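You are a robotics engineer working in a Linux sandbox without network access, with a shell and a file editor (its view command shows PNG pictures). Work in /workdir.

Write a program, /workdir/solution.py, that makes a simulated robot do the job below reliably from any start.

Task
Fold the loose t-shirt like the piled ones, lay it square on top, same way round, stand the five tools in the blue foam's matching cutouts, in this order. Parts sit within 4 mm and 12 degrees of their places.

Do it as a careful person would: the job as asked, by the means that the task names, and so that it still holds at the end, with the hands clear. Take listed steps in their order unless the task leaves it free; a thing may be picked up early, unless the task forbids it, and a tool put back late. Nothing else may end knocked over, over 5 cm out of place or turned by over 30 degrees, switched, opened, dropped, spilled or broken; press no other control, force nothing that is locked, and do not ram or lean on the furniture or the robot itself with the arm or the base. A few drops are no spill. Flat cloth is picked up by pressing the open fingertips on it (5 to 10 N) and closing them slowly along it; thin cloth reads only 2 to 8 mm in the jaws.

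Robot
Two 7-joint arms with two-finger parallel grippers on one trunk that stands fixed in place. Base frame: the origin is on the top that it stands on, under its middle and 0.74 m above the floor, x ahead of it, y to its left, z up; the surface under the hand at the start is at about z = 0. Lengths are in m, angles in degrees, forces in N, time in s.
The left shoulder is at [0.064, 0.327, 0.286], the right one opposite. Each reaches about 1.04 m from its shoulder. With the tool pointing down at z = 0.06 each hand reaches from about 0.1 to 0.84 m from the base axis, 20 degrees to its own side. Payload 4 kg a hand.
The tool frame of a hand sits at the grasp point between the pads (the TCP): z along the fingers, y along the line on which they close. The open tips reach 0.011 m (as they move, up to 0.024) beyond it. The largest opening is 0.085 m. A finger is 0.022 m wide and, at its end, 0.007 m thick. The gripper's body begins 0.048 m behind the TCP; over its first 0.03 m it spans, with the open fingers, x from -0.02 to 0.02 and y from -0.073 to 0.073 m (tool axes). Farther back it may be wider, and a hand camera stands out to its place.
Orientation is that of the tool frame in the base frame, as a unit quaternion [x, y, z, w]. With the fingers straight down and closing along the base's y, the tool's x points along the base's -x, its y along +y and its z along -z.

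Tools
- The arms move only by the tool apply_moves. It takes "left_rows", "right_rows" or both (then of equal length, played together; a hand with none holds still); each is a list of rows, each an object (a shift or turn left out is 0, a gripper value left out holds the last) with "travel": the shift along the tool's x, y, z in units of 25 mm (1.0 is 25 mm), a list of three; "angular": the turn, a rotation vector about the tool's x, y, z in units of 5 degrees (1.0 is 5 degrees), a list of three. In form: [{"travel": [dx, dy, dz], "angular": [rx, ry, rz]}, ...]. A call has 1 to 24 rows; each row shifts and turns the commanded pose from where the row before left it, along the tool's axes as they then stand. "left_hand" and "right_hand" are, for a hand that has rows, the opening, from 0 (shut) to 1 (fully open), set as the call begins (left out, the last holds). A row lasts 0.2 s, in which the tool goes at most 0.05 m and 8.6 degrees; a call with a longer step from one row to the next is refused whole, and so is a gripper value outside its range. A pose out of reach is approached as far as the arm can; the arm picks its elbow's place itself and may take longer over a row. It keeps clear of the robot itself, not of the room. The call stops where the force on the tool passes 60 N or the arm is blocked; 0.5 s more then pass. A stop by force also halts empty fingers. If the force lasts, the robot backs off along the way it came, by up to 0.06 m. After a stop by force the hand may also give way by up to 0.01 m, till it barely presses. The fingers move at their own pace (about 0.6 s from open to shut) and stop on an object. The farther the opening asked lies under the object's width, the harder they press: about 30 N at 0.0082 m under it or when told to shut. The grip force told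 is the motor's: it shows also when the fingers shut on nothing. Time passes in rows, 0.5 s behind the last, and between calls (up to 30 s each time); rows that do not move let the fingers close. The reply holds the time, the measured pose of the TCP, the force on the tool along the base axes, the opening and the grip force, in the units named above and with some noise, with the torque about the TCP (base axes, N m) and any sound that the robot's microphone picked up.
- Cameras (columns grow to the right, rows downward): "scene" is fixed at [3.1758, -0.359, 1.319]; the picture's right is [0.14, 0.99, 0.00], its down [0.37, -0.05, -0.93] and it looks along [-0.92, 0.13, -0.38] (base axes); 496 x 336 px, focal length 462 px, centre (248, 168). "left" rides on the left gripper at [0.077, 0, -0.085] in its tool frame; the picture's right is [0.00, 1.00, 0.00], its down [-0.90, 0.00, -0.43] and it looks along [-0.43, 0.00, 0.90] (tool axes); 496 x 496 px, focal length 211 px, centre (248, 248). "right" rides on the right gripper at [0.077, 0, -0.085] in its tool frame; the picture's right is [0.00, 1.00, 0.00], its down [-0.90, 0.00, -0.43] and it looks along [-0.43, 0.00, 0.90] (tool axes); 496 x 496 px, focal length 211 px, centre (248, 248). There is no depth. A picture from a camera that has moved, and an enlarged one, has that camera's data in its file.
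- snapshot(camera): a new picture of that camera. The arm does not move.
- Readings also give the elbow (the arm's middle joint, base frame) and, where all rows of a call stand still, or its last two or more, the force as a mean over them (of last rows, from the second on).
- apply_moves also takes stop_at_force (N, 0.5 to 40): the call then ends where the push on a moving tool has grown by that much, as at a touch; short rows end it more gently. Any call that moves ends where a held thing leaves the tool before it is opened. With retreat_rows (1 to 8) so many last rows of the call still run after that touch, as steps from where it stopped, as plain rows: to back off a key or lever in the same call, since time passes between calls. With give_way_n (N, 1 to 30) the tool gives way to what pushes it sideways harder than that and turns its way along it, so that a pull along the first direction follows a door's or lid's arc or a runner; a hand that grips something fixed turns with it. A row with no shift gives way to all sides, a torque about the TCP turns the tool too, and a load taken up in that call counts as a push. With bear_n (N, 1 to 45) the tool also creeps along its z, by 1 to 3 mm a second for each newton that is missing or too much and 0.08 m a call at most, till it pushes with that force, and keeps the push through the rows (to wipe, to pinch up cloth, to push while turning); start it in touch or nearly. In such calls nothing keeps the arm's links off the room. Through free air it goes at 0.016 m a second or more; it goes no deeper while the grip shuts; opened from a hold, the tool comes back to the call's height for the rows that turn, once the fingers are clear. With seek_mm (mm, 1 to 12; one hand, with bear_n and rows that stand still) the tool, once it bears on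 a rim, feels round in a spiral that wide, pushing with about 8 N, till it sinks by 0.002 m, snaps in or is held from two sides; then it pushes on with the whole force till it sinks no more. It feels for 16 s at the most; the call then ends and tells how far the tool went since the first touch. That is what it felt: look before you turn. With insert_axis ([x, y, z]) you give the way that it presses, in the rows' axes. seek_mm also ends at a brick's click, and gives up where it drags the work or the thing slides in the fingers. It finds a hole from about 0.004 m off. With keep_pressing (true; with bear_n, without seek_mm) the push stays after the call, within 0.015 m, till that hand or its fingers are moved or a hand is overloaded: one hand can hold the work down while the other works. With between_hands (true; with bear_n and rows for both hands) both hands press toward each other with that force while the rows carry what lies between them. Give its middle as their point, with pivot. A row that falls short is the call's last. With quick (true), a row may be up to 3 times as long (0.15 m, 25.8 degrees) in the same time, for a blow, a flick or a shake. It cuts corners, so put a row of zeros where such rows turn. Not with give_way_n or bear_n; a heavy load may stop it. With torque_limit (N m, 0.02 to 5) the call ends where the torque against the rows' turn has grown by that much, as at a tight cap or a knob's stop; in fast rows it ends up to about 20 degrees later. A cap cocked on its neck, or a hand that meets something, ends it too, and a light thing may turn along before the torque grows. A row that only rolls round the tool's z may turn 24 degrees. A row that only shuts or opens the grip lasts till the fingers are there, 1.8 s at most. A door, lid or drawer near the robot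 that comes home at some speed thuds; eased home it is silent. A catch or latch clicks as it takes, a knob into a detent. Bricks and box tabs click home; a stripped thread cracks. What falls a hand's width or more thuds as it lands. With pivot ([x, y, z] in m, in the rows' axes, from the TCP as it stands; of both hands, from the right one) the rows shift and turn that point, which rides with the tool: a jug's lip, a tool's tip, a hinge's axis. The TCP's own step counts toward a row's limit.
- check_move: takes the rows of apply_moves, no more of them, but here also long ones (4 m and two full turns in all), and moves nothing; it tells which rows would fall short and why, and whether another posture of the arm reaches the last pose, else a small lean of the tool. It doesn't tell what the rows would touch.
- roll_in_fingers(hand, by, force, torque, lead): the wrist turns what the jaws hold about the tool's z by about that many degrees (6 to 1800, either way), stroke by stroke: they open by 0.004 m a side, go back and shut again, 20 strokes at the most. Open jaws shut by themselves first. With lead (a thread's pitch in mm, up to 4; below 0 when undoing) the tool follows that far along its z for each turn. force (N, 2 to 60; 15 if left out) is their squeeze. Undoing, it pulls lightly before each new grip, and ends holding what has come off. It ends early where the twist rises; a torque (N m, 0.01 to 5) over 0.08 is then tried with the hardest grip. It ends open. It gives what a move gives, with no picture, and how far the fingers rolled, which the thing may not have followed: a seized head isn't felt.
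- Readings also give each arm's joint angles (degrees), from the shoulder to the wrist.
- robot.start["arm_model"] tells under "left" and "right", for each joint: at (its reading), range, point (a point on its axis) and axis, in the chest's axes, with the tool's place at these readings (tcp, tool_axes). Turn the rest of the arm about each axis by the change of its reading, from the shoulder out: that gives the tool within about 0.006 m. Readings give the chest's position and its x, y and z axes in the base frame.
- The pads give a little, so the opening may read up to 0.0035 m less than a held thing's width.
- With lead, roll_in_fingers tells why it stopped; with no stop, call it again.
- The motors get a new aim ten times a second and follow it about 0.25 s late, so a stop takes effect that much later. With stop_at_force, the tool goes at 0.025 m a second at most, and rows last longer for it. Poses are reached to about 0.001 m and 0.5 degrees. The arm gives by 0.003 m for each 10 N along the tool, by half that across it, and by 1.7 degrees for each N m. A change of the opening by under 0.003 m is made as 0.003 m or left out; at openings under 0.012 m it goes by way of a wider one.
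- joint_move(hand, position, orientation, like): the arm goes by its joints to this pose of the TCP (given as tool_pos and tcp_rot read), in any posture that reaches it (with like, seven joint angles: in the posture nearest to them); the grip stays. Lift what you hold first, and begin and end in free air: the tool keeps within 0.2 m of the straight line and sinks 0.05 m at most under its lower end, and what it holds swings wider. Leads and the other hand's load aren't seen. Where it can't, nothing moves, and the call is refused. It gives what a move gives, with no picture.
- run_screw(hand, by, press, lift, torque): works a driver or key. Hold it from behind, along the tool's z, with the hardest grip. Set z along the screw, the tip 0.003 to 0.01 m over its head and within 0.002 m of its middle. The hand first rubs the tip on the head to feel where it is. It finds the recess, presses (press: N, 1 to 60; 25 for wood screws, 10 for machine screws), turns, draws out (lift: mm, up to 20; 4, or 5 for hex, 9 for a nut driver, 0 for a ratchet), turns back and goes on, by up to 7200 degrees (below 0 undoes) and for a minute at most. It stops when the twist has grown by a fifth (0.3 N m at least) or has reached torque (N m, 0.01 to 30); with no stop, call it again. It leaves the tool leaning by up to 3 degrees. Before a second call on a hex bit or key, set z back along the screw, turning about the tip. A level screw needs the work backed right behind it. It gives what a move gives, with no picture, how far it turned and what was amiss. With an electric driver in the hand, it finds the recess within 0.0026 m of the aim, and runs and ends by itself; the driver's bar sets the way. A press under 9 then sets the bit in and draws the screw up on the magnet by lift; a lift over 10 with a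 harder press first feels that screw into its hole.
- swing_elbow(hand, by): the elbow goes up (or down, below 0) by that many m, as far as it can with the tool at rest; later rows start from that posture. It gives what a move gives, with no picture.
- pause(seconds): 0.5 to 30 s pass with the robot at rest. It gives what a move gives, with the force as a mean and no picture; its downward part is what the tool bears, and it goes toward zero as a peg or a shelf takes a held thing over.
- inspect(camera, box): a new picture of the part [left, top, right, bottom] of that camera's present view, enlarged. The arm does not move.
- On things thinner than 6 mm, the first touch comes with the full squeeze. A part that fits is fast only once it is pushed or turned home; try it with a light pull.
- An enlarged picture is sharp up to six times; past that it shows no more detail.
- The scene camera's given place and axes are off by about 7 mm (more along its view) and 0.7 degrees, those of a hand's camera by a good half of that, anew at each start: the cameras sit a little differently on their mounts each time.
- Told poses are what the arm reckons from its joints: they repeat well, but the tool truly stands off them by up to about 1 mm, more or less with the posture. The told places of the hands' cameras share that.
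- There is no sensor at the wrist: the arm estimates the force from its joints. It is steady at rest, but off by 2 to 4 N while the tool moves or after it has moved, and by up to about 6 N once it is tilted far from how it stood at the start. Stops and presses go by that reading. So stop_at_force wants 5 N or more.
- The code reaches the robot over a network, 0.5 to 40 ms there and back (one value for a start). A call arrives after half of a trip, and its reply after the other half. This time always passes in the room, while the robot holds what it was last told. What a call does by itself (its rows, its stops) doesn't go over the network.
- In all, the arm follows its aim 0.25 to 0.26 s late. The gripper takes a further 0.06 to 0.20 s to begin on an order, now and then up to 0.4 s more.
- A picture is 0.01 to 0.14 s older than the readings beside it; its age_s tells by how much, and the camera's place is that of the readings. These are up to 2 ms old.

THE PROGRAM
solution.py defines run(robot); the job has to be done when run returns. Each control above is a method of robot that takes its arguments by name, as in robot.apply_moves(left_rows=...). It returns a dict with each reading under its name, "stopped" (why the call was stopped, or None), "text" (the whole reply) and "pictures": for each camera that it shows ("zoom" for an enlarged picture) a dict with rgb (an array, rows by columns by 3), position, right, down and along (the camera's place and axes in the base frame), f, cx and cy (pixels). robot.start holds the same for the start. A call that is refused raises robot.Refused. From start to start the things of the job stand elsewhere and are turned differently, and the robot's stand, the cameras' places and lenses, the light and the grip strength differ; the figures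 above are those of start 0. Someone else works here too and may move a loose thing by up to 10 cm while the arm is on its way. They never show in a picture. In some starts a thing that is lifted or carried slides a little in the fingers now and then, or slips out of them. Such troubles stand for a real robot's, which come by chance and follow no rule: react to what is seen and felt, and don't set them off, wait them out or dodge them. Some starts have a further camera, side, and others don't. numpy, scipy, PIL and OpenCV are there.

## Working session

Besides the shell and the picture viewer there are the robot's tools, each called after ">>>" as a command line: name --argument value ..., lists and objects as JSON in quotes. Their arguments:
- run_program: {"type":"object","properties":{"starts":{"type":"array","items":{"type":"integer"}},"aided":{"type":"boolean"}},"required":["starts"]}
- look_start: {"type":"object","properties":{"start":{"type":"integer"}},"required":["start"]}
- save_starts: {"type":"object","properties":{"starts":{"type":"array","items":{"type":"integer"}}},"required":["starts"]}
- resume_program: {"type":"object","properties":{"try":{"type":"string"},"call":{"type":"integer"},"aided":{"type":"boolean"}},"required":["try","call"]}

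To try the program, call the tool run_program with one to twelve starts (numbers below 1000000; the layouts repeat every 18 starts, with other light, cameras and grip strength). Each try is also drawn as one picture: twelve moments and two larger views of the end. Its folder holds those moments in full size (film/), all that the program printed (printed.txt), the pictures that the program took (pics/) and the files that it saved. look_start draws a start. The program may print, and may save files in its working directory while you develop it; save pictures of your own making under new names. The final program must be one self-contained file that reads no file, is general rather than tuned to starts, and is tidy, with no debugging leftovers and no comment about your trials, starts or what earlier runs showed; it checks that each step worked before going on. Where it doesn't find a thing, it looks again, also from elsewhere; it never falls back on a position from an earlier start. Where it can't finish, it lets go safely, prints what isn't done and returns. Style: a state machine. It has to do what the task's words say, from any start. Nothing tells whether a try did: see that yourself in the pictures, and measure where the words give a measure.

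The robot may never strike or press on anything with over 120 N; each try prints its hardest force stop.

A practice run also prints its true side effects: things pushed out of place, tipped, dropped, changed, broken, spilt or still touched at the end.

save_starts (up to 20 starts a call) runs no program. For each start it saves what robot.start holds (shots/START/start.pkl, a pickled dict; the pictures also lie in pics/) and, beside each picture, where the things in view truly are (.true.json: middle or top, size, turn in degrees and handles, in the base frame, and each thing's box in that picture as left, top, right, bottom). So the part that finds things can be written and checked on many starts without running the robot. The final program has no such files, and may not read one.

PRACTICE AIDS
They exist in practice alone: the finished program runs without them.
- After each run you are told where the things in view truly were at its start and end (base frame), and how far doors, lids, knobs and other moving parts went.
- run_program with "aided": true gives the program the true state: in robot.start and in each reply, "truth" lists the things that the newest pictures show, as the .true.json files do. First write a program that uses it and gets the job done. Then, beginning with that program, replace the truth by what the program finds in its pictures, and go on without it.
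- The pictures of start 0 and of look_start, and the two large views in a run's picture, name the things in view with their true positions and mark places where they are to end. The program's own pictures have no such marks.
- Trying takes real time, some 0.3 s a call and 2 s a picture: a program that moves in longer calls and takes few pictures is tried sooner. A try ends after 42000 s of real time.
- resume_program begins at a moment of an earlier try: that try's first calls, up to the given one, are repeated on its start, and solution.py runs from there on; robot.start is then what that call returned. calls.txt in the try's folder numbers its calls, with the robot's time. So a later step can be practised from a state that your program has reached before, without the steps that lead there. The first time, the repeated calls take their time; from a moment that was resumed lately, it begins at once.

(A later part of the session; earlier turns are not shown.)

```bash
cd /workdir; cat fin/h_toolwork.py
```

```text
# ---------------------------------------------------------------------------- handling tools

PARKING = {'left': [vec(0.555, 0.94), vec(0.555, 0.87), vec(0.5, 0.965)],
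           'right': [vec(0.53, -0.36), vec(0.42, -0.36), vec(0.32, -0.36)]}
PAD_TO_TIP, FINGER_PLAY, CARRY_CLEARANCE = 0.012, 0.014, 0.018
# Where a tool is tried on its cutout, in mm along and across the fingers' pads.
SEARCH_PATTERN = [(0, 0), (2.2, 0), (-2.2, 0), (0, 2), (0, -2), (2.2, 1.7), (-2.2, -1.7), (2.2, -1.7), (-2.2, 1.7),
                  (4.4, 0), (-4.4, 0), (6.6, 0), (-6.6, 0), (0, 0)]


@dataclass
class Grasp:
    """How a hand holds a tool."""
    hand: str
    sighting: Sighting
    width: float        # between the pads
    pad: float          # height of the pads' middle over the tool's foot
    tilt: float         # lean of the fingers toward where the camera faces
    facing: float       # of the hand when it takes the tool

    def pose(self, foot, facing, step=LONG_STEP):
        lean = self.tilt * heading(facing)
        return Pose(foot + Z * self.pad + PAD_TO_TIP * hand_axes(facing, lean)[:, 2], facing, lean, step)

    def foot(self, pose):
        return pose.tip - self.pose(vec(0, 0), pose.facing).tip

    def room(self, foot, facing, obstacles):
        """How far the open fingers stay from the obstacles."""
        pose, half = self.pose(foot, facing), (self.width + FINGER_PLAY) / 2
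        fingers = np.vstack([block((-0.011, 0.011), (-half - 0.008, half + 0.008), (0,)),
                             block((-0.017, 0.017), (-half - 0.022, half + 0.022), (-0.04,))])
        points = pose.tip + fingers @ hand_axes(facing, pose.lean).T
        return min(np.maximum(shape.distance(points), points[:, 2] - top).min() for shape, top in obstacles)

    def strain(self, foot, facing):
        """How far the arm oversteps its range at a place and over it."""
        tips = np.array([at_height(foot, z) for z in (0.03, 0.1)])
        return arm_angles(self.hand, tips, self.tilt * heading(facing))[3].sum()

    def best_facing(self, foot, yaw, obstacles):
        """The merit and the facing that suit fingers and arm best, for a tool that has this yaw or is round."""
        bearing = azimuth(self.hand, foot)
        offs = range(-90, 91, 10) if self.sighting.footprint.corner else wrap(yaw - bearing + np.array([0, 180]))
        return max((min(self.room(foot, bearing + off, obstacles), 0.012) - 0.00003 * abs(off)
                    - 0.002 * self.strain(foot, bearing + off), bearing + off) for off in offs if abs(off) < 130)


def grasp_of(sighting, tilt, facing=None):
    pad = sighting.tool.grip + PAD_TO_TIP if sighting.stands else max(0.019, sighting.height / 2)
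    return Grasp(nearer_hand(sighting.centre), sighting, sighting.footprint.width, pad, tilt, facing)


def places_at(hand, *reaches):
    """Places on the hand's side of the table at these distances from its shoulder."""
    places = [SHOULDER[hand] * (1, 1, 0) + reach * heading(angle) for reach in reaches for angle in range(-60, 61, 5)]
    return [place for place in places if inside(place, TABLE, 0.06) and nearer_hand(place) == hand]


def route(grasp, start, goal, obstacles):
    """Close points along a low way between two places, each at the height of what has to be cleared there."""
    radius = max(np.hypot(grasp.sighting.footprint.length, grasp.width) / 2, grasp.width / 2 + 0.02) + 0.008

    def heights(points):
        ramps = [top - 2 * np.maximum(shape.distance(points) - radius, 0) for shape, top in obstacles]
        return np.maximum(np.max(ramps, axis=0), 0)

    def ways(vias, count):
        share = np.linspace(0, 1, count)[:, None]
        vias = vias[:, None]
        return np.concatenate([start + share * (vias - start), vias + share * (goal - vias)], axis=1) * (1, 1, 0)

    vias = np.vstack([(start + goal) / 2, block(np.arange(0.22, 0.58, 0.035), np.arange(-0.36, 0.97, 0.035), (0,))])
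    points = ways(vias, 40)
    outward = points - at_height(SHOULDER[grasp.hand], 0)
    leans = grasp.tilt * outward / np.linalg.norm(outward, axis=2, keepdims=True)
    toll = 1 + 60 * heights(points) + 4 * arm_angles(grasp.hand, points + 0.04 * Z, leans)[3]
    best = np.argmin((np.linalg.norm(np.diff(points, axis=1), axis=2) * toll[:, 1:]).sum(axis=1))
    points = ways(vias[best:best + 1], 200)[0]
    points[:, 2] = heights(points)
    return points


class ToolWork:
    """Picking up, carrying and setting down the tools."""

    def __init__(self, scene):
        self.scene, self.rig = scene, scene.rig
        self.grasp = None

    def plan_grasp(self, sighting, *goals):
        """The grasp for a tool, with no more tilt than the reach calls for, there and at the goals."""
        obstacles, options = self.scene.obstacles(sighting.tool), []
        for grasp in (grasp_of(sighting, tilt) for tilt in range(-30, 31, 5)):
            merit, grasp.facing = grasp.best_facing(sighting.foot, sighting.footprint.yaw, obstacles)
            merit -= 0.002 * sum(grasp.strain(goal, azimuth(grasp.hand, goal)) for goal in goals)
            options.append((merit - 0.0005 * abs(grasp.tilt), grasp))
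        return max(options, key=lambda option: option[0])[1]

    def pick(self, grasp):
        """Grips a tool; higher up than planned, if the fingers meet something beside it."""
        hand, sighting, foot, facing = grasp.hand, grasp.sighting, grasp.sighting.foot, grasp.facing
        if apart(self.rig.tip(hand), foot) > 0.12:
            self.rig.withdraw(OTHER[hand])
            self.rig.travel(hand, grasp.pose(at_height(foot, SAFE_HEIGHT), facing))
        over = foot + Z * (sighting.height - grasp.pad + 0.025)
        self.rig.move({hand: grasp.pose(at_height(foot, max(over[2], 0.07)), facing)}, {hand: grasp.pose(over, facing)},
                      fingers=grasp.width + FINGER_PLAY)
        touched = self.rig.move({hand: grasp.pose(foot, facing, 0.005)}, touch=8)
        short = grasp.foot(self.rig.pose(hand))[2] - foot[2]
        if touched and short > 0.006:
            grasp = replace(grasp, pad=grasp.pad + short + 0.002)
            if grasp.pad > sighting.height + PAD_TO_TIP - 0.008:
                raise Setback(f'the fingers came down on something at the {sighting.tool.name}')
            self.rig.move({hand: grasp.pose(foot, facing)})
        self.rig.stay([hand], fingers=0)
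        if not -0.011 < self.rig.gap(hand) - grasp.width < 0.004:
            raise Setback(f'the {sighting.tool.name} is not in the fingers')
        self.grasp = grasp

    def take(self, sighting, *goals):
        """Picks a tool up, after putting aside any other one that leaves the fingers no room."""
        grasp = self.plan_grasp(sighting, *goals)
        in_the_way = [other.tool for other in self.scene.sightings.values()
                      if other is not sighting and grasp.room(sighting.foot, grasp.facing, [other.obstacle]) < 0.001]
        for tool in in_the_way:
            self.pick(self.plan_grasp(self.scene.locate(tool)))
            self.put_aside()
        self.pick(self.plan_grasp(self.scene.locate(sighting.tool), *goals) if in_the_way else grasp)

    def check_hold(self):
        if self.rig.gap(self.grasp.hand) < self.grasp.width - 0.012:
            raise Setback(f'the {self.grasp.sighting.tool.name} has slipped out')

    def carry(self, goal, facing, *further_obstacles):
        """Takes the held tool to over the goal, as low as the things on the way allow."""
        grasp, start = self.grasp, self.rig.pose(self.grasp.hand)
        obstacles = [*self.scene.obstacles(grasp.sighting.tool), *further_obstacles]
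        points = route(grasp, grasp.foot(start), goal, obstacles) + Z * CARRY_CLEARANCE
        points = np.vstack([grasp.foot(start), points])
        gone = np.append(0, np.cumsum(np.linalg.norm(np.diff(points, axis=0), axis=1)))
        shares = np.linspace(0, 1, int(gone[-1] / 0.022) + 2)[1:]
        feet = np.array([np.interp(shares * gone[-1], gone, column) for column in points.T]).T
        turning = np.clip((shares * gone[-1] - gone[1]) / (gone[-1] - gone[1] + 1e-9), 0, 1)
        self.rig.move(*({grasp.hand: grasp.pose(foot, start.facing + share * (facing - start.facing), 0.025)}
                        for foot, share in zip(feet, turning)))
        self.check_hold()

    def feel_down(self, foot, facing):
        """Lowers the held tool till it touches; gives the height that its foot should have then."""
        hand = self.grasp.hand
        over = at_height(foot, self.grasp.foot(self.rig.pose(hand))[2])
        self.rig.move({hand: self.grasp.pose(over, facing)})
        self.rig.move({hand: self.grasp.pose(over, facing)},
                      {hand: self.grasp.pose(foot - 0.006 * Z, facing, 0.004)}, touch=7)
        self.check_hold()
        return self.grasp.foot(self.rig.pose(hand))[2]

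    def release(self):
        """Opens the fingers a little and draws them off; notes where the tool should be now."""
        grasp, self.grasp = self.grasp, None
        pose, old = self.rig.pose(grasp.hand), grasp.sighting
        axes = turn(Z * (pose.facing - grasp.facing)) @ old.axes
        self.scene.sightings[old.tool.name] = Sighting(old.tool, grasp.foot(pose) + Z * old.height / 2, axes)
        self.rig.stay([grasp.hand], fingers=max(self.rig.gap(grasp.hand), grasp.width - 0.007) + FINGER_PLAY)
        back = pose.tip - 0.055 * hand_axes(pose.facing, pose.lean)[:, 2]
        self.rig.move({grasp.hand: replace(pose, tip=back)}, {grasp.hand: Pose(at_height(back, SAFE_HEIGHT))})

    def set_down(self, place, facing, *further_obstacles):
        self.carry(place, facing, *further_obstacles)
        self.feel_down(place, facing)
        self.release()

    def roomiest(self, hand, tool, places, lane=(0.0,)):
        """The one of these places that has most room, also at the distances lane outward from it."""
        obstacles = [*self.scene.obstacles(tool), self.scene.foam_leeway()]

        def room(points):
            return min(shape.distance(points).min() for shape, _ in obstacles)

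        def merit(place):
            way = place + np.outer(lane, heading(azimuth(hand, place)))
            return min(room(place), 0.04) + min(room(way), 0.1) - 0.05 * apart(place, self.rig.tip(hand))

        best = max(places, key=merit)
        return best, room(best)

    def put_aside(self):
        """Gets rid of a held tool, or notes where it has slipped out."""
        hand, tool = self.grasp.hand, self.grasp.sighting.tool
        try:
            self.check_hold()
            place, _ = self.roomiest(hand, tool, places_at(hand, 0.4, 0.45, 0.5, 0.55) + PARKING[hand])
            self.set_down(place, azimuth(hand, place), self.scene.foam_leeway())
        finally:
            if self.grasp:
                self.release()

    def upright(self, tool):
        """Locates the tool and sees that it stands on the table: if it lies, it is tipped up in a free place."""
        for _ in range(9):
            sighting = self.scene.locate(tool)
            if sighting.stands and self.scene.foam.outline.distance(sighting.centre) > 0:
                return sighting
            hand, yaw = nearer_hand(sighting.centre), sighting.footprint.yaw
            goal, room = self.roomiest(hand, tool, places_at(hand, 0.58), np.arange(-0.2, 0.07, 0.02))
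            if room < 0.025:
                raise Setback(f'there is no room to stand the {tool.name} up')
            bearing = azimuth(hand, goal)
            place = goal - 0.05 * heading(bearing)
            top_first = abs(sighting.axes[:, 2] @ heading(yaw)) > 0.9       # else either end may be turned up
            askew = wrap(yaw - bearing, 360 if top_first else 180)
            if not sighting.stands and apart(sighting.centre, place) < 0.025 and abs(askew) < 25:
                self.tip_up(sighting, bearing + askew, goal)
                continue
            self.take(sighting, place)
            outward = azimuth(hand, sighting.centre)
            off = wrap(self.grasp.facing - outward) - wrap(yaw - outward) if top_first else 0
            self.set_down(place, bearing + np.clip(off, -110, 110))
        raise Setback(f'the {tool.name} does not come to stand')

    def tip_up(self, sighting, facing, goal):
        """Turns the end of the tool that points away from the arm upward, and stands it at the goal."""
        self.pick(grasp_of(sighting, -30, facing))
        grasp, half = self.grasp, sighting.footprint.length / 2
        high = replace(grasp, pad=np.hypot(half, sighting.height / 2) + CARRY_CLEARANCE)
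        self.rig.move(*({grasp.hand: replace(high, tilt=tilt).pose(foot, facing, 0.02)}
                        for tilt, foot in zip(np.linspace(-30, 60, 14), np.linspace(sighting.foot, goal, 14))))
        raised = turn(90 * np.cross(heading(facing), Z)) @ sighting.axes
        self.grasp = replace(grasp, sighting=replace(sighting, axes=raised), pad=max(half, 0.019), tilt=60)
        self.feel_down(goal, facing)
        self.release()

    def is_parked(self, tool):
        sighting = self.scene.sightings.get(tool.name)
        return sighting and min(apart(sighting.centre, place) for hand in HANDS for place in PARKING[hand]) < 0.02

    def park(self, tool):
        """Puts the tool at the table's edge, out of the shirt's way."""
        sighting = self.scene.locate(tool)
        hand, obstacles, shape = nearer_hand(sighting.centre), self.scene.obstacles(tool), sighting.footprint

        def room(place):
            ends = place + np.outer((-0.5, 0, 0.5), heading(azimuth(hand, place)) * (shape.length - shape.width))
            return min(0.022, min(other.distance(ends).min() for other, _ in obstacles) - shape.width / 2)

        place = max(PARKING[hand], key=room)
        if room(place) < 0.012:
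            raise Setback(f'there is no room to park the {tool.name}')
        self.take(sighting, place)
        self.set_down(place, azimuth(hand, place))
        self.scene.locate(tool)
        if not self.is_parked(tool):
            raise Setback(f'the {tool.name} has not stayed where it was put')

    def check_foam(self, hand):
        if self.scene.foam.has_moved(self.rig.view(hand)):
            raise Setback('the foam has moved')

    def seat(self, cutout, facing):
        """Lowers the held tool to its cutout's floor. If it has shifted in the fingers, it is tried a bit aside."""
        hand, heights = self.grasp.hand, []
        for along, across in SEARCH_PATTERN:
            self.check_foam(hand)
            foot = at_height(cutout.centre + turn(Z * facing) @ vec(along, across) / 1000, FOAM_FLOOR)
            heights.append(self.feel_down(foot, facing))
            if heights[-1] < FOAM_TOP - 0.004:
                return self.check_foam(hand)
            self.rig.move({hand: self.grasp.pose(at_height(foot, heights[-1] + CARRY_CLEARANCE), facing, 0.02)})
            if sum(height > FOAM_TOP + 0.009 for height in heights) > 1:     # it hangs low, or meets something
                break
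        raise Setback(f'the {self.grasp.sighting.tool.name} does not go into its cutout')

    def is_seated(self, tool):
        sighting, cutout = self.scene.sightings.get(tool.name), self.scene.foam.cutouts.get(tool.name)
        return (sighting and cutout and sighting.stands and apart(sighting.centre, cutout.centre) < 0.006
                and (tool.round or abs(wrap(sighting.footprint.yaw - cutout.yaw, 180)) < 10))

    def check_seat(self, tool):
        self.scene.locate(tool)
        if not self.is_seated(tool):
            raise Setback(f'the {tool.name} does not stand in its cutout')

    def insert(self, tool):
        """Stands the tool in its cutout, and looks whether it stays there."""
        hand = nearer_hand(self.upright(tool).centre)
        cutout = self.scene.look_at_foam(hand).cutouts.get(tool.name)
        if not cutout:
            raise Setback(f'the cutout for the {tool.name} is not in view')
        sighting = self.scene.locate(tool)
        if nearer_hand(sighting.centre) != hand or not sighting.stands:
            raise Setback(f'the {tool.name} has moved')
        self.take(sighting, cutout.centre)
        foot = at_height(cutout.centre, FOAM_FLOOR)
        facing = self.grasp.best_facing(foot, cutout.yaw, self.scene.obstacles(tool))[1]
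        self.carry(cutout.centre, facing, self.scene.foam_leeway())
        self.seat(cutout, facing)
        self.release()
        self.check_seat(tool)

    def drag_foam(self, goal, hand='right'):
        """Slides the foam to the goal, holding it by the wall between the level's slot and its edge."""
        for _ in range(4):
            foam = self.scene.look_at_foam(hand)
            outline, slot = foam.outline, foam.cutouts.get('level')
            turned = wrap(goal.yaw - outline.yaw, 180)
            if apart(outline.centre, goal.centre) < 0.006 and abs(turned) < 4:
                return
            if not slot:
                raise Setback('the slot by which the foam is held is not in view')
            aside = outline.local(slot.centre)[1]
            wall = (outline.width - slot.width) / 2 - abs(aside)
            grip = slot.centre + np.sign(aside) * (slot.width + wall) / 2 * heading(outline.yaw + 90)
            facing, low = handy(hand, grip, outline.yaw), FOAM_FLOOR + 0.0035

            def at(point, z, step, yaw=0.0):
                return {hand: Pose(at_height(point, z), facing + yaw, 0 * Z, step)}

            self.rig.move(at(grip, 0.1, LONG_STEP), at(grip, FOAM_TOP + 0.015, LONG_STEP), fingers=wall + 0.012)
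            if self.rig.move(at(grip, FOAM_TOP + 0.015, LONG_STEP), at(grip, low, 0.005), touch=8):
                raise Setback('the fingers came down on the foam')
            self.rig.stay([hand], fingers=wall - 0.005)
            if self.rig.squeeze(hand) < 5:
                raise Setback('the foam is not in the fingers')
            self.rig.move(at(goal.centre + turn(Z * turned) @ (grip - outline.centre), low, 0.02, turned))
            self.rig.stay([hand], fingers=wall + 0.012)
            self.rig.rise([hand])
        raise Setback('the foam does not come to its place')
```

```bash
cd /workdir; cat fin/a_base.py fin/c_tools.py
```

```text
"""Fold the loose t-shirt onto its pile, then stand the five tools in the foam's cutouts.

The shirt is folded in the air, in three two-handed drapes: by the hem to spread its shoulders,
by the shoulders to halve it, and by one side edge to fold the sides under while it goes down on
the pile. That needs a clear table and the pile within reach of both hands, so tools, foam and
pile are moved first, and foam and pile are put back afterwards. Everything is found with the
hand cameras. Lengths are in m and angles in degrees; the class Job holds the state machine.
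"""
from contextlib import suppress
from dataclasses import dataclass, replace

import cv2
import numpy as np
from scipy.ndimage import distance_transform_edt, map_coordinates
from scipy.optimize import least_squares, minimize
from scipy.spatial.transform import Rotation

HANDS = ('left', 'right')
SIDE = {'left': 1, 'right': -1}
X, Y, Z = np.eye(3)
TABLE = (-0.17, 0.60, -0.40, 1.00)      # regions are (x from, x to, y from, y to)


class Setback(Exception):
    """A step did not work as it should."""


# ---------------------------------------------------------------------------------- geometry

def vec(x, y, z=0.0):
    return np.array([x, y, z], float)


def at_height(point, z):
    return vec(point[0], point[1], z)


def heading(angle):
    return vec(np.cos(np.radians(angle)), np.sin(np.radians(angle)))


def angle_of(v):
    return np.degrees(np.arctan2(v[1], v[0]))


def apart(a, b):
    """Distance on the table."""
    return np.hypot(a[0] - b[0], a[1] - b[1])


def wrap(angle, period=360):
    return (angle + period / 2) % period - period / 2


def turn(rotation_vector):
    return Rotation.from_rotvec(rotation_vector, degrees=True).as_matrix()


def turn_between(a, b):
    """The rotation vector from axes a to axes b, in a's axes."""
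    return Rotation.from_matrix(a.T @ b).as_rotvec(degrees=True)


def around(point, half):
    return point[0] - half, point[0] + half, point[1] - half, point[1] + half


def inside(point, region, margin=0.0):
    x, y = point[..., 0], point[..., 1]
    return ((x > region[0] + margin) & (x < region[1] - margin)
            & (y > region[2] + margin) & (y < region[3] - margin))


def block(xs, ys, zs):
    return np.array([[x, y, z] for x in xs for y in ys for z in zs])


def prism(length, width, corner, low, high):
    """Corners of an upright prism with rounded edges; a cylinder if corner is half the width."""
    rim = np.array([heading(a)[:2] for a in np.arange(7.5, 360, 15)])
    rim = np.sign(rim) * (np.array([length, width]) / 2 - corner) + rim * corner
    return np.array([[x, y, z] for x, y in rim for z in (low, high)])


def fingertip_reach(gap):
    """How far the fingertips reach beyond the TCP at this opening."""
    return np.sqrt(0.05706 ** 2 - (gap / 2 - 0.005) ** 2) - 0.032


# ------------------------------------------------------------------------------------- tools

@dataclass
class Tool:
    name: str
    size: tuple         # length, width and height when it stands
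    grip: float         # how far above its foot the fingertips take it
    parts: list         # (colour, corners over its foot) of convex parts, the most telling first
    marks: tuple = ()   # further colours that show on it

    @property
    def round(self):
        return self.size[0] == self.size[1]

    @property
    def rests(self):
        """The ways it can lie on a level top, standing first."""
        return [turn(r) for r in ([0 * Z, 90 * Y] if self.round else [0 * Z, 90 * Y, 90 * X, 180 * X])]


BUTTON_RADIUS, RING_HEIGHT = 0.007, 0.018      # of the penlight
SHACKLE_LEG = prism(0.006, 0.006, 0.003, 0.044, 0.068)
TOOLS = [
    Tool('level', (0.09, 0.018, 0.034), 0.019,
         [('red', prism(0.09, 0.018, 0.002, 0, 0.032)), ('yellow', prism(0.03, 0.008, 0.001, 0.029, 0.034))]),
    Tool('tape', (0.06, 0.05, 0.034), 0.016,
         [('purple', prism(0.06, 0.05, 0.016, 0, 0.033)), ('white', prism(0.026, 0.018, 0.001, 0.033, 0.034))]),
    Tool('jar', (0.044, 0.044, 0.057), 0.028,
         [('green', prism(0.044, 0.044, 0.022, 0.046, 0.057)), ('white', prism(0.042, 0.042, 0.021, 0, 0.046))]),
    Tool('penlight', (0.031, 0.031, 0.072), 0.039,
         [('black', prism(0.024, 0.024, 0.012, 0.016, 0.07)), ('black', prism(0.031, 0.031, 0.0155, 0, 0.016)),
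          ('orange', prism(0.014, 0.014, 0.007, 0.07, 0.072))], ('white',)),
    Tool('padlock', (0.038, 0.022, 0.076), 0.022,
         [('yellow', prism(0.038, 0.022, 0.002, 0, 0.044)), ('white', SHACKLE_LEG + 0.012 * X),
          ('white', SHACKLE_LEG - 0.012 * X), ('white', prism(0.024, 0.006, 0.003, 0.068, 0.076))], ('cloth',)),
]


@dataclass
class Sighting:
    tool: Tool
    centre: np.ndarray
    axes: np.ndarray
    quality: float = 0.0

    @property
    def stands(self):
        return self.axes[2, 2] > 0.9

    @property
    def height(self):
        return abs(self.axes[2]) @ self.tool.size

    @property
    def foot(self):
        return self.centre - Z * self.height / 2

    @property
    def footprint(self):
        """Its place on the table. The fingers close across the width; a tool that lies points with its top."""
        across, along = sorted(np.argsort(abs(self.axes[2]))[:2])
        if along != 2 or self.tool.size[across] > 0.07:
            across, along = along, across
        width = self.tool.size[across]
        corner = width / 2 if self.tool.round and self.stands else 0.0
        return Patch(self.centre, angle_of(self.axes[:, along]), self.tool.size[along], width, corner)

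    @property
    def obstacle(self):
        return self.footprint, self.foot[2] + self.height

    def parts(self):
        """The corners of its parts, as far as they rise out of a cutout that it may stand in."""
        lowest = (-np.inf, -np.inf, FOAM_TOP if np.isclose(self.foot[2], FOAM_FLOOR) else 0.0)
        return [np.maximum(self.centre + (corners - Z * self.tool.size[2] / 2) @ self.axes.T, lowest)
                for _, corners in self.tool.parts]


class Match:
    """Scores poses of a tool by how well its drawn parts cover their colours near a patch of the view."""

    def __init__(self, view, tool, patch):
        self.view, self.tool = view, tool
        reach = 0.075 * view.focal / view.position[2]
        middle = patch.reshape(-1, 2).mean(axis=0)
        self.corner = np.maximum(middle - reach, 0).astype(int)
        window = np.s_[self.corner[1]:int(middle[1] + reach), self.corner[0]:int(middle[0] + reach)]
        tones, self.clear = view.tones[window], view.clear[window]
        colours = [colour for colour, _ in tool.parts]
        self.own = colour_mask(tones, colours[0]) & self.clear
        foreign = ~colour_mask(tones, *colours, *tool.marks)
        self.weights = np.array([0] + [1 if colour == colours[0] else 0.5 for colour in colours])
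        self.merit = np.zeros((len(colours) + 1,) + foreign.shape, np.float32)
        for k, colour in enumerate(colours, 1):
            merit = self.own - 1.0 * foreign if colour == colours[0] else colour_mask(tones, colour) / 2 - self.own / 4
            self.merit[k] = cv2.GaussianBlur(merit * self.clear, (0, 0), reach / 100)
        self.patch = cv2.drawContours(np.zeros(foreign.shape, np.uint8), [patch - self.corner], -1, 1, -1) > 0
        self.middle = np.argwhere(self.patch).mean(axis=0)[::-1] + self.corner

    def draw(self, sighting):
        canvas = np.zeros(self.clear.shape, np.uint8)
        parts = sighting.parts()
        toward = (self.view.position - sighting.centre) @ sighting.axes[:, 2]
        for k in np.argsort([corners[:, 2].mean() * toward for _, corners in self.tool.parts]):
            paint_hull(canvas, self.view.pixels(parts[k]) - self.corner, int(k) + 1)
        return canvas

    def score(self, sighting):
        canvas = self.draw(sighting)
        rows, columns = np.nonzero(canvas)
        return self.merit[canvas[rows, columns], rows, columns].sum()

    def fit(self, rest, floor):
        """The best pose for one way of resting on a top at the height floor."""
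        def pose(x, y, yaw):
            return Sighting(self.tool, vec(x, y, floor + abs(rest[2]) @ self.tool.size / 2), turn(Z * yaw) @ rest)

        def on_patch(yaw):
            part = pose(0, 0, yaw).parts()[0].mean(axis=0)
            return np.append((self.view.points(self.middle, part[2]) - part)[:2], yaw)

        yaws = [0] if self.tool.round and rest[2, 2] > 0.9 else np.arange(0, 360, 15)
        best = max(map(on_patch, yaws), key=lambda p: self.score(pose(*p)))
        for step in (1, 0.25):
            simplex = best + np.vstack([np.zeros(3), np.diag([0.004, 0.004, 8]) * step])
            best = minimize(lambda p: -self.score(pose(*p)), best, method='Nelder-Mead',
                            options={'initial_simplex': simplex, 'maxfev': 60}).x
        found = pose(*best)
        canvas = self.draw(found)
        possible = self.weights[canvas[self.clear]].sum() + (self.own & self.patch & (canvas == 0)).sum()
        found.quality = self.score(found) / (possible + 1)
        return found


def find_button(view, tool, rests_at):
    """The standing penlight, known by its orange button in a black ring; its shadow can look like the rest of it."""
    black = colour_mask(view.tones, 'black', 'white').astype(float)     # glare turns it grey
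    for contour in outlines(colour_mask(view.tones, 'orange')):
        pixels = contour.reshape(-1, 2)
        for _, floor in rests_at(view.points(pixels.mean(axis=0), tool.size[2]))[:1]:
            rim = view.points(pixels, floor + tool.size[2])
            middle = rim.mean(axis=0)
            spokes = np.linalg.norm(rim - middle, axis=1, keepdims=True)
            if len(rim) > 12 and (abs(spokes - BUTTON_RADIUS) < 0.002).all():
                ring = view.pixels(middle + (rim - middle) * 0.01 / spokes)
                quality = map_coordinates(black, ring.T[::-1], order=0).mean()
                if quality > 0.6:
                    return Sighting(tool, middle - Z * tool.size[2] / 2, np.eye(3), quality)
    return None


def shows_ring(view, sighting):
    """Whether the penlight's bright ring is about where this sighting has it: a shadow has none."""
    toward = angle_of((view.position - sighting.centre) @ sighting.axes)
    arc = np.array([heading(toward + angle) for angle in range(-40, 41, 10)]) * sighting.tool.size[0] / 2
    heights = RING_HEIGHT - sighting.tool.size[2] / 2 + np.arange(-14, 15) / 1000
    pixels = view.pixels(sighting.centre + (arc + heights[:, None, None] * Z) @ sighting.axes.T)
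    light = np.median(map_coordinates(view.tones[..., 2], pixels.T[::-1], order=1, mode='nearest'), axis=0)
    return (light[7:-7] > 1.6 * np.maximum(light[:-14], light[14:]) + 0.05).any()


def find_tool(view, tool, rests_at):
    """The best sighting of the tool, or None. rests_at(place) lists the (axes, floor) that it may have there."""
    standing = tool.name == 'penlight' and find_button(view, tool, rests_at)
    if standing:
        return standing
    per_metre = view.focal / view.position[2]
    cloth = opened(closed(colour_mask(view.tones, 'cloth'), 0.008 * per_metre), 0.03 * per_metre)
    mask = colour_mask(view.tones, tool.parts[0][0]) & view.clear & ~cloth
    found = []
    for patch in outlines(opened(closed(mask, 0.011 * per_metre), 0.005 * per_metre)):
        rim = view.points(patch.reshape(-1, 2), tool.size[2] / 2)
        rests = rests_at(rim.mean(axis=0))
        if rests and 0.0003 < cv2.contourArea(np.float32(rim[:, :2])) < 0.009:
            match = Match(view, tool, patch)
            found += [match.fit(rest, floor) for rest, floor in rests]
    if tool.name == 'penlight':
        found += [replace(s, axes=s.axes @ turn(180 * X)) for s in found if not s.stands]
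        found = [s for s in found if s.quality > 0.3 and shows_ring(view, s)]
    else:
        found = [s for s in found if s.quality > 0.42]
    return max(found, key=lambda s: s.quality + 0.05 * s.stands, default=None)
```

```bash
cd /workdir; cat fin/e_motion.py fin/f_scene.py
```

```text
# ------------------------------------------------------------------------------------ motion

SHOULDER = {hand: vec(0.06, 0.33 * SIDE[hand], 0.286) for hand in HANDS}
MAST = vec(-0.03, 0)
UPPER_ARM, FOREARM, WRIST_TO_TIP, TCP_TO_TIP = 0.4208, 0.3143, 0.3335, 0.024
WIDE_OPEN, LONG_STEP, SAFE_HEIGHT = 0.085, 0.048, 0.15
OTHER = dict(zip(HANDS, reversed(HANDS)))


@dataclass
class Pose:
    """Where a hand's shut fingertips are, which way its camera faces and where its fingers lean to.

    The lean is a level vector in degrees. Without a facing the hand keeps its own, and without
    a lean it leans no more than its reach calls for. step is the length of the rows that lead here.
    """
    tip: np.ndarray
    facing: float = None
    lean: np.ndarray = None
    step: float = LONG_STEP


ASIDE = {'left': Pose(vec(0.42, 0.56, 0.28), 20), 'right': Pose(vec(0.38, -0.42, 0.28), 0)}


def hand_axes(facing, lean):
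    return turn(np.cross(lean, Z)) @ turn(Z * facing) @ np.diag([1, -1, -1])


def azimuth(hand, point):
    return angle_of(point - SHOULDER[hand])


def handy(hand, point, facing, period=180):
    """The facing, give or take whole periods, that is nearest to the arm's own heading."""
    return azimuth(hand, point) + wrap(facing - azimuth(hand, point), period)


def nearer_hand(point):
    return 'left' if point[1] > 0.15 else 'right'


def arm_angles(hand, tip, lean):
    """Shoulder, elbow and wrist angle for tips and leans, and how far these overstep their range."""
    tilt = np.radians(np.linalg.norm(lean, axis=-1, keepdims=True))
    fingers = np.radians(lean) * np.sinc(tilt / np.pi) - Z * np.cos(tilt)
    x, y, up = np.moveaxis(tip - WRIST_TO_TIP * fingers - SHOULDER[hand], -1, 0)
    out, span = np.hypot(x, y), np.sqrt(x * x + y * y + up * up)
    outward = np.degrees(np.arcsin((fingers[..., 0] * x + fingers[..., 1] * y) / out))

    def corner(a, b, opposite):
        return np.degrees(np.arccos(np.clip((a * a + b * b - opposite * opposite) / (2 * a * b), -1, 1)))

    elbow = 180 - corner(UPPER_ARM, FOREARM, span)
    forearm = np.degrees(np.arctan2(out, up)) + corner(span, FOREARM, UPPER_ARM)
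    wrist = 180 - outward - forearm
    strain = sum(np.maximum(excess, 0) for excess in (500 * (span - 0.705), elbow - 138, abs(wrist) - 106))
    return forearm - elbow, elbow, wrist, strain


def least_lean(hand, tip):
    """The least lean with which the arm reaches the tip."""
    tilts = np.arange(-40, 70.1, 0.25)
    leans = np.outer(tilts, heading(azimuth(hand, tip)))
    return leans[np.argmin(20 * arm_angles(hand, tip, leans)[3] + abs(tilts))]


def blend(hand, start, goal, share):
    """The pose that lies a share of the way from start to goal."""
    tip = start.tip + share * (goal.tip - start.tip)
    facing = start.facing if goal.facing is None else start.facing + share * (goal.facing - start.facing)
    if goal.lean is None:
        return Pose(tip, facing, least_lean(hand, tip) + (1 - share) * (start.lean - least_lean(hand, start.tip)))
    return Pose(tip, facing, start.lean + share * (goal.lean - start.lean))


def frame(pose):
    """The TCP and the tool's axes for a pose."""
    axes = hand_axes(pose.facing, pose.lean)
    return pose.tip - TCP_TO_TIP * axes[:, 2], axes


def row_ends(hand_poses, leg):
    """The poses of the hands after each row of a leg, spaced by the rows' limits."""
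    goals = {hand: leg.get(hand, pose) for hand, pose in hand_poses.items()}
    shares, effort = np.linspace(0, 1, 21), np.full(20, 1e-9)
    for hand, goal in goals.items():
        frames = [frame(blend(hand, hand_poses[hand], goal, share)) for share in shares]
        for k, (a, b) in enumerate(zip(frames, frames[1:])):
            shift, turned = np.linalg.norm(b[0] - a[0]), np.linalg.norm(turn_between(a[1], b[1]))
            effort[k] = max(effort[k], shift / goal.step, turned / 7.5)
    total = np.append(0, np.cumsum(effort))
    marks = np.linspace(0, total[-1], int(total[-1] * 0.999) + 2)[1:]
    return [{hand: blend(hand, hand_poses[hand], goal, share) for hand, goal in goals.items()}
            for share in np.interp(marks, total, shares)]


class Rig:
    """The robot's hands and their cameras."""

    def __init__(self, robot):
        self.robot, self.now = robot, dict(robot.start)
        self.mount = {hand: np.zeros(6) for hand in HANDS}
        self.tint = {}

    def call(self, control, **arguments):
        try:
            reply = getattr(self.robot, control)(**arguments)
        except self.robot.Refused as refusal:
            raise Setback(f'{control} was refused: {refusal}') from refusal
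        self.now.update(reply)
        return reply

    def frame(self, hand):
        return np.array(self.now[f'{hand}_tool_pos']), Rotation.from_quat(self.now[f'{hand}_tcp_rot']).as_matrix()

    def pose(self, hand):
        tcp, axes = self.frame(hand)
        fingers = axes[:, 2]
        lean = np.degrees(np.arccos(np.clip(-fingers[2], -1, 1))) * heading(angle_of(fingers))
        facing = angle_of(turn(np.cross(Z, lean)) @ axes[:, 0])
        tip = tcp + TCP_TO_TIP * fingers
        return Pose(tip, handy(hand, tip, facing, 360), lean)

    def tip(self, hand):
        return self.pose(hand).tip

    def gap(self, hand):
        return self.now[f'{hand}_finger_gap']

    def squeeze(self, hand):
        return self.now[f'{hand}_gripper_force']

    def rows(self, hand, poses):
        frames = [self.frame(hand)] + [frame(pose) for pose in poses]
        return [{'travel': ((b[0] - a[0]) @ a[1] / 0.025).tolist(), 'angular': (turn_between(a[1], b[1]) / 5).tolist()}
                for a, b in zip(frames, frames[1:])]

    def move(self, *legs, fingers=None, settle=0, touch=None):
        """Goes along the legs, each a dict of poses by hand. With touch (N), tells whether one ended the move."""
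        way = [{hand: self.pose(hand) for leg in legs for hand in leg}]
        for leg in legs:
            way += row_ends(way[-1], leg)
        way = way[1:] + way[-1:] * settle
        for first in range(0, len(way), 24):
            part = way[first:first + 24]
            arguments = {'stop_at_force': touch} if touch else {}
            for hand in part[0]:
                arguments[f'{hand}_rows'] = self.rows(hand, [poses[hand] for poses in part])
                if fingers is not None and not first:
                    arguments[f'{hand}_hand'] = min(1.0, fingers / WIDE_OPEN)
            stopped = self.call('apply_moves', **arguments)['stopped']
            if stopped and touch and 'as was asked' in stopped:
                return True
            if stopped or any(np.linalg.norm(self.tip(hand) - pose.tip) > 0.03 for hand, pose in part[-1].items()):
                raise Setback(stopped or 'a hand fell short of its way')
        return False

    def stay(self, hands, fingers=None, rows=1, **options):
        """Rows that stand still, while the fingers work or the hands press."""
        for hand in hands:
            options[f'{hand}_rows'] = [{'travel': [0, 0, 0]}] * rows
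            if fingers is not None:
                options[f'{hand}_hand'] = min(1.0, fingers / WIDE_OPEN)
        self.call('apply_moves', **options)

    def rise(self, hands, z=SAFE_HEIGHT):
        low = {hand: Pose(at_height(self.tip(hand), z)) for hand in hands if self.tip(hand)[2] < z - 0.015}
        if low:
            self.move(low)

    def travel(self, hand, goal):
        """Takes an empty hand to a pose in free air, and opens it; a long way goes by the joints."""
        if apart(self.tip(hand), goal.tip) > 0.03:
            self.rise([hand])
        start = self.pose(hand)
        goal = blend(hand, start, goal, 1.0)
        twisted = abs(self.now[f'{hand}_joint angles'][2]) > 30
        if twisted or apart(start.tip, goal.tip) > 0.45 or abs(goal.facing - start.facing) > 120:
            self.rise([hand])
            tcp, axes = frame(replace(goal, tip=at_height(goal.tip, max(goal.tip[2], SAFE_HEIGHT))))
            bearing = azimuth(hand, goal.tip)
            shoulder, elbow, wrist, _ = arm_angles(hand, goal.tip, goal.lean)
            like = [-SIDE[hand] * bearing, shoulder, 0, elbow, 0, wrist, SIDE[hand] * wrap(bearing - goal.facing)]
            self.call('joint_move', hand=hand, position=tcp.tolist(), like=[float(angle) for angle in like],
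                      orientation=Rotation.from_matrix(axes).as_quat().tolist())
        self.move({hand: goal}, fingers=WIDE_OPEN)

    def withdraw(self, hand):
        if np.linalg.norm(self.tip(hand) - ASIDE[hand].tip) > 0.03:
            self.travel(hand, ASIDE[hand])

    def view(self, hand, place=None, half=None):
        """A new view from the hand; with half, an enlarged one of that much round the place."""
        def placed(picture):
            return View(picture, *self.frame(hand), self.gap(hand), self.mount[hand], self.tint.get(hand, Z))

        view = placed(self.call('snapshot', camera=hand)['pictures'][hand])
        if hand not in self.tint:
            self.tint[hand] = table_tint(view)
            view.retint(self.tint[hand])
        if half is None:
            return view
        size = np.array(view.clear.shape[::-1])
        reach = min(1.1 * half * view.focal / (view.position[2] - place[2]), size.min() / 2)
        middle = np.clip(view.pixels(place), reach, size - reach)
        box = [int(edge) for edge in (*(middle - reach), *(middle + reach))]
        return placed(self.call('inspect', camera=hand, box=box)['pictures']['zoom'])


# ----------------------------------------------------------------------------------- looking

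# Places from which the whole table can be searched, those where things mostly lie first.
STATIONS = [vec(x, y) for x, y in ((0.45, -0.24), (0.45, 0.0), (0.46, 0.56), (0.46, 0.8),
                                   (0.45, 0.28), (0.2, 0.0), (0.16, 0.63), (0.16, 0.86))]
PILE_STATIONS = [vec(0.25, 0.73), vec(0.42, 0.6), vec(0.42, 0.35)]
ROBOT_FEET = [MAST, *SHOULDER.values()]


class Scene:
    """What is known about the things on the table, and the ways of looking at them."""

    def __init__(self, rig):
        self.rig = rig
        self.foam = self.pile = self.shirt = None
        self.pile_top = PILE_TOP
        self.sightings = {}

    def obstacles(self, besides=None):
        """(shape, height) of everything known, besides one tool."""
        tools = [s.obstacle for s in self.sightings.values() if s.tool is not besides]
        others = [(self.foam.outline, FOAM_TOP), (self.pile, self.pile_top), (self.shirt, 0.06)]
        return tools + [(shape, top) for shape, top in others if shape]

    def foam_leeway(self):
        """(shape, height) of what the foam and the tools in it may take up, should someone move it."""
        outline = self.foam.outline
        tops = [s.obstacle[1] for s in self.sightings.values() if outline.distance(s.centre) == 0]
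        leeway = replace(outline, length=outline.length + 0.2, width=outline.width + 0.2, corner=0.1)
        return leeway, max([FOAM_TOP, *tops])

    def look(self, hand, place, z, facing=None, back=0.0, half=None):
        """A view with the fingertips at the height z, and by back short of the place."""
        bearing = azimuth(hand, place)
        facing = bearing if facing is None else handy(hand, place, facing, 360)
        tip = at_height(place - back * heading(facing), z)
        tip += max(0.0, 0.24 - apart(tip, SHOULDER[hand])) * heading(bearing)
        self.rig.withdraw(OTHER[hand])
        self.rig.travel(hand, Pose(tip, facing))
        return self.rig.view(hand, place, half)

    def look_at_foam(self, hand):
        """Finds the foam anew: near where it is thought to be, or else anywhere on the table."""
        known = [(self.foam.outline.centre, side) for side in (0, 60, -60)] if self.foam else []
        for place, side in known + [(place, 0) for place in STATIONS[1::-1] + STATIONS[2:]]:
            rough = find_foam(self.look(hand, place, 0.2, azimuth(hand, place) + side, back=0.05))
            if rough and apart(rough.outline.centre, place) > 0.04:
                self.look(hand, rough.outline.centre, 0.2, back=0.05)
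            foam = rough and find_foam(self.rig.view(hand, rough.outline.centre, 0.13))
            if foam and foam.whole:
                self.note_foam(foam)
                return foam
        raise Setback('the foam is not in view')

    def note_foam(self, foam):
        """Notes where the foam is. Its cutouts, seen or not, and the tools in them have gone along with it."""
        old, self.foam = self.foam or foam, foam
        turned = wrap(foam.outline.yaw - old.outline.yaw, 180)

        def moved(point):
            return foam.outline.centre + turn(Z * turned) @ (point - old.outline.centre)

        if len(foam.cutouts) < len(TOOLS):
            foam.cutouts.update({name: replace(cutout, centre=moved(cutout.centre), yaw=cutout.yaw + turned)
                                 for name, cutout in old.cutouts.items()})
        for sighting in self.sightings.values():
            if old.outline.distance(sighting.centre) == 0:
                sighting.centre, sighting.axes = moved(sighting.centre), turn(Z * turned) @ sighting.axes

    def calibrate(self, hand):
        """Finds how the hand's camera sits on its mount, from views of the foam from all round."""
        place = self.look_at_foam(hand).outline.centre
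        views = [self.look(hand, place, z, azimuth(hand, place) + side, back, 0.16)
                 for side, z, back in ((-90, 0.15, 0.05), (0, 0.22, 0.0), (90, 0.15, 0.05), (0, 0.13, 0.07))]
        foams = [find_foam(view) for view in views]
        if not all(foams):
            raise Setback('the foam is not in view')
        mount, misfit = fit_mount(views, foams)
        if misfit > 0.0015:
            raise Setback('the views of the foam disagree')
        self.rig.mount[hand] = mount

    def look_at_pile(self):
        """Finds the pile anew: near where it is thought to be, or else anywhere on its side of the table."""
        known = [(self.pile.centre, facing) for facing in (0, 60)] if self.pile else []
        for place, facing in known + [(place, 0) for place in PILE_STATIONS]:
            view = self.look('left', place, 0.34, facing)
            with suppress(Setback):
                pile = find_pile(view, place) if self.pile_top == PILE_TOP else find_stack(view, self.pile)
                if pile:
                    self.pile = pile
                    return pile
        raise Setback('the pile is not in view')

    def look_at_shirt(self, place):
        """Looks with both hands, from the two sides of the place."""
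        goals = {hand: Pose(at_height(place + 0.17 * SIDE[hand] * Y, 0.3), 0) for hand in HANDS}
        for hand in sorted(HANDS, key=lambda h: -apart(goals[h].tip, self.rig.tip(OTHER[h]))):
            self.rig.travel(hand, goals[hand])
        self.shirt = Cloth([self.rig.view(hand) for hand in HANDS], place, 0.005, self.pile)
        return self.shirt

    def spot(self, tool, view, place, radius):
        """The tool in this view, if it is within the radius of the place."""
        def rests_at(point):
            if apart(point, place) > radius or not inside(point, TABLE, -0.03):
                return []
            if min(apart(point, foot) for foot in ROBOT_FEET) < 0.12:
                return []
            under = [(self.foam.outline, FOAM_TOP), (self.pile, self.pile_top)]
            floor = max([top for shape, top in under if shape and shape.distance(point) == 0], default=0.0)
            sunk = [(np.eye(3), FOAM_FLOOR)] if floor == FOAM_TOP else []
            return sunk + [(rest, floor) for rest in tool.rests]

        return find_tool(view, tool, rests_at)

    def survey_tools(self):
        for facing in (0, 50):
            for place in STATIONS:
                missing = [tool for tool in TOOLS if tool.name not in self.sightings]
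                if not missing:
                    return
                view = self.look(nearer_hand(place), place, 0.25, facing, back=0.03, half=0.17)
                self.sightings.update({s.tool.name: s for s in (self.spot(t, view, place, 0.2) for t in missing) if s})

    def look_closely(self, rough):
        hand, place = nearer_hand(rough.centre), rough.centre
        facing = None if rough.footprint.corner else handy(hand, place, rough.footprint.yaw)
        view = self.look(hand, place, max(0.14, rough.foot[2] + 0.11), facing, back=0.02, half=0.08)
        return self.spot(rough.tool, view, place, 0.035)

    def locate(self, tool):
        """A close sighting of the tool: where it was last, or else wherever a search finds it."""
        last = self.sightings.get(tool.name)
        found = last and self.look_closely(last)
        places = sorted(STATIONS + [last.centre], key=lambda p: apart(p, last.centre)) if last else STATIONS
        for place in places:
            if found:
                break
            rough = self.spot(tool, self.look(nearer_hand(place), place, 0.25, back=0.03, half=0.19), place, 0.25)
            found = rough and self.look_closely(rough)
        if not found:
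            raise Setback(f'the {tool.name} is not in view')
        self.sightings[tool.name] = found
        return found
```

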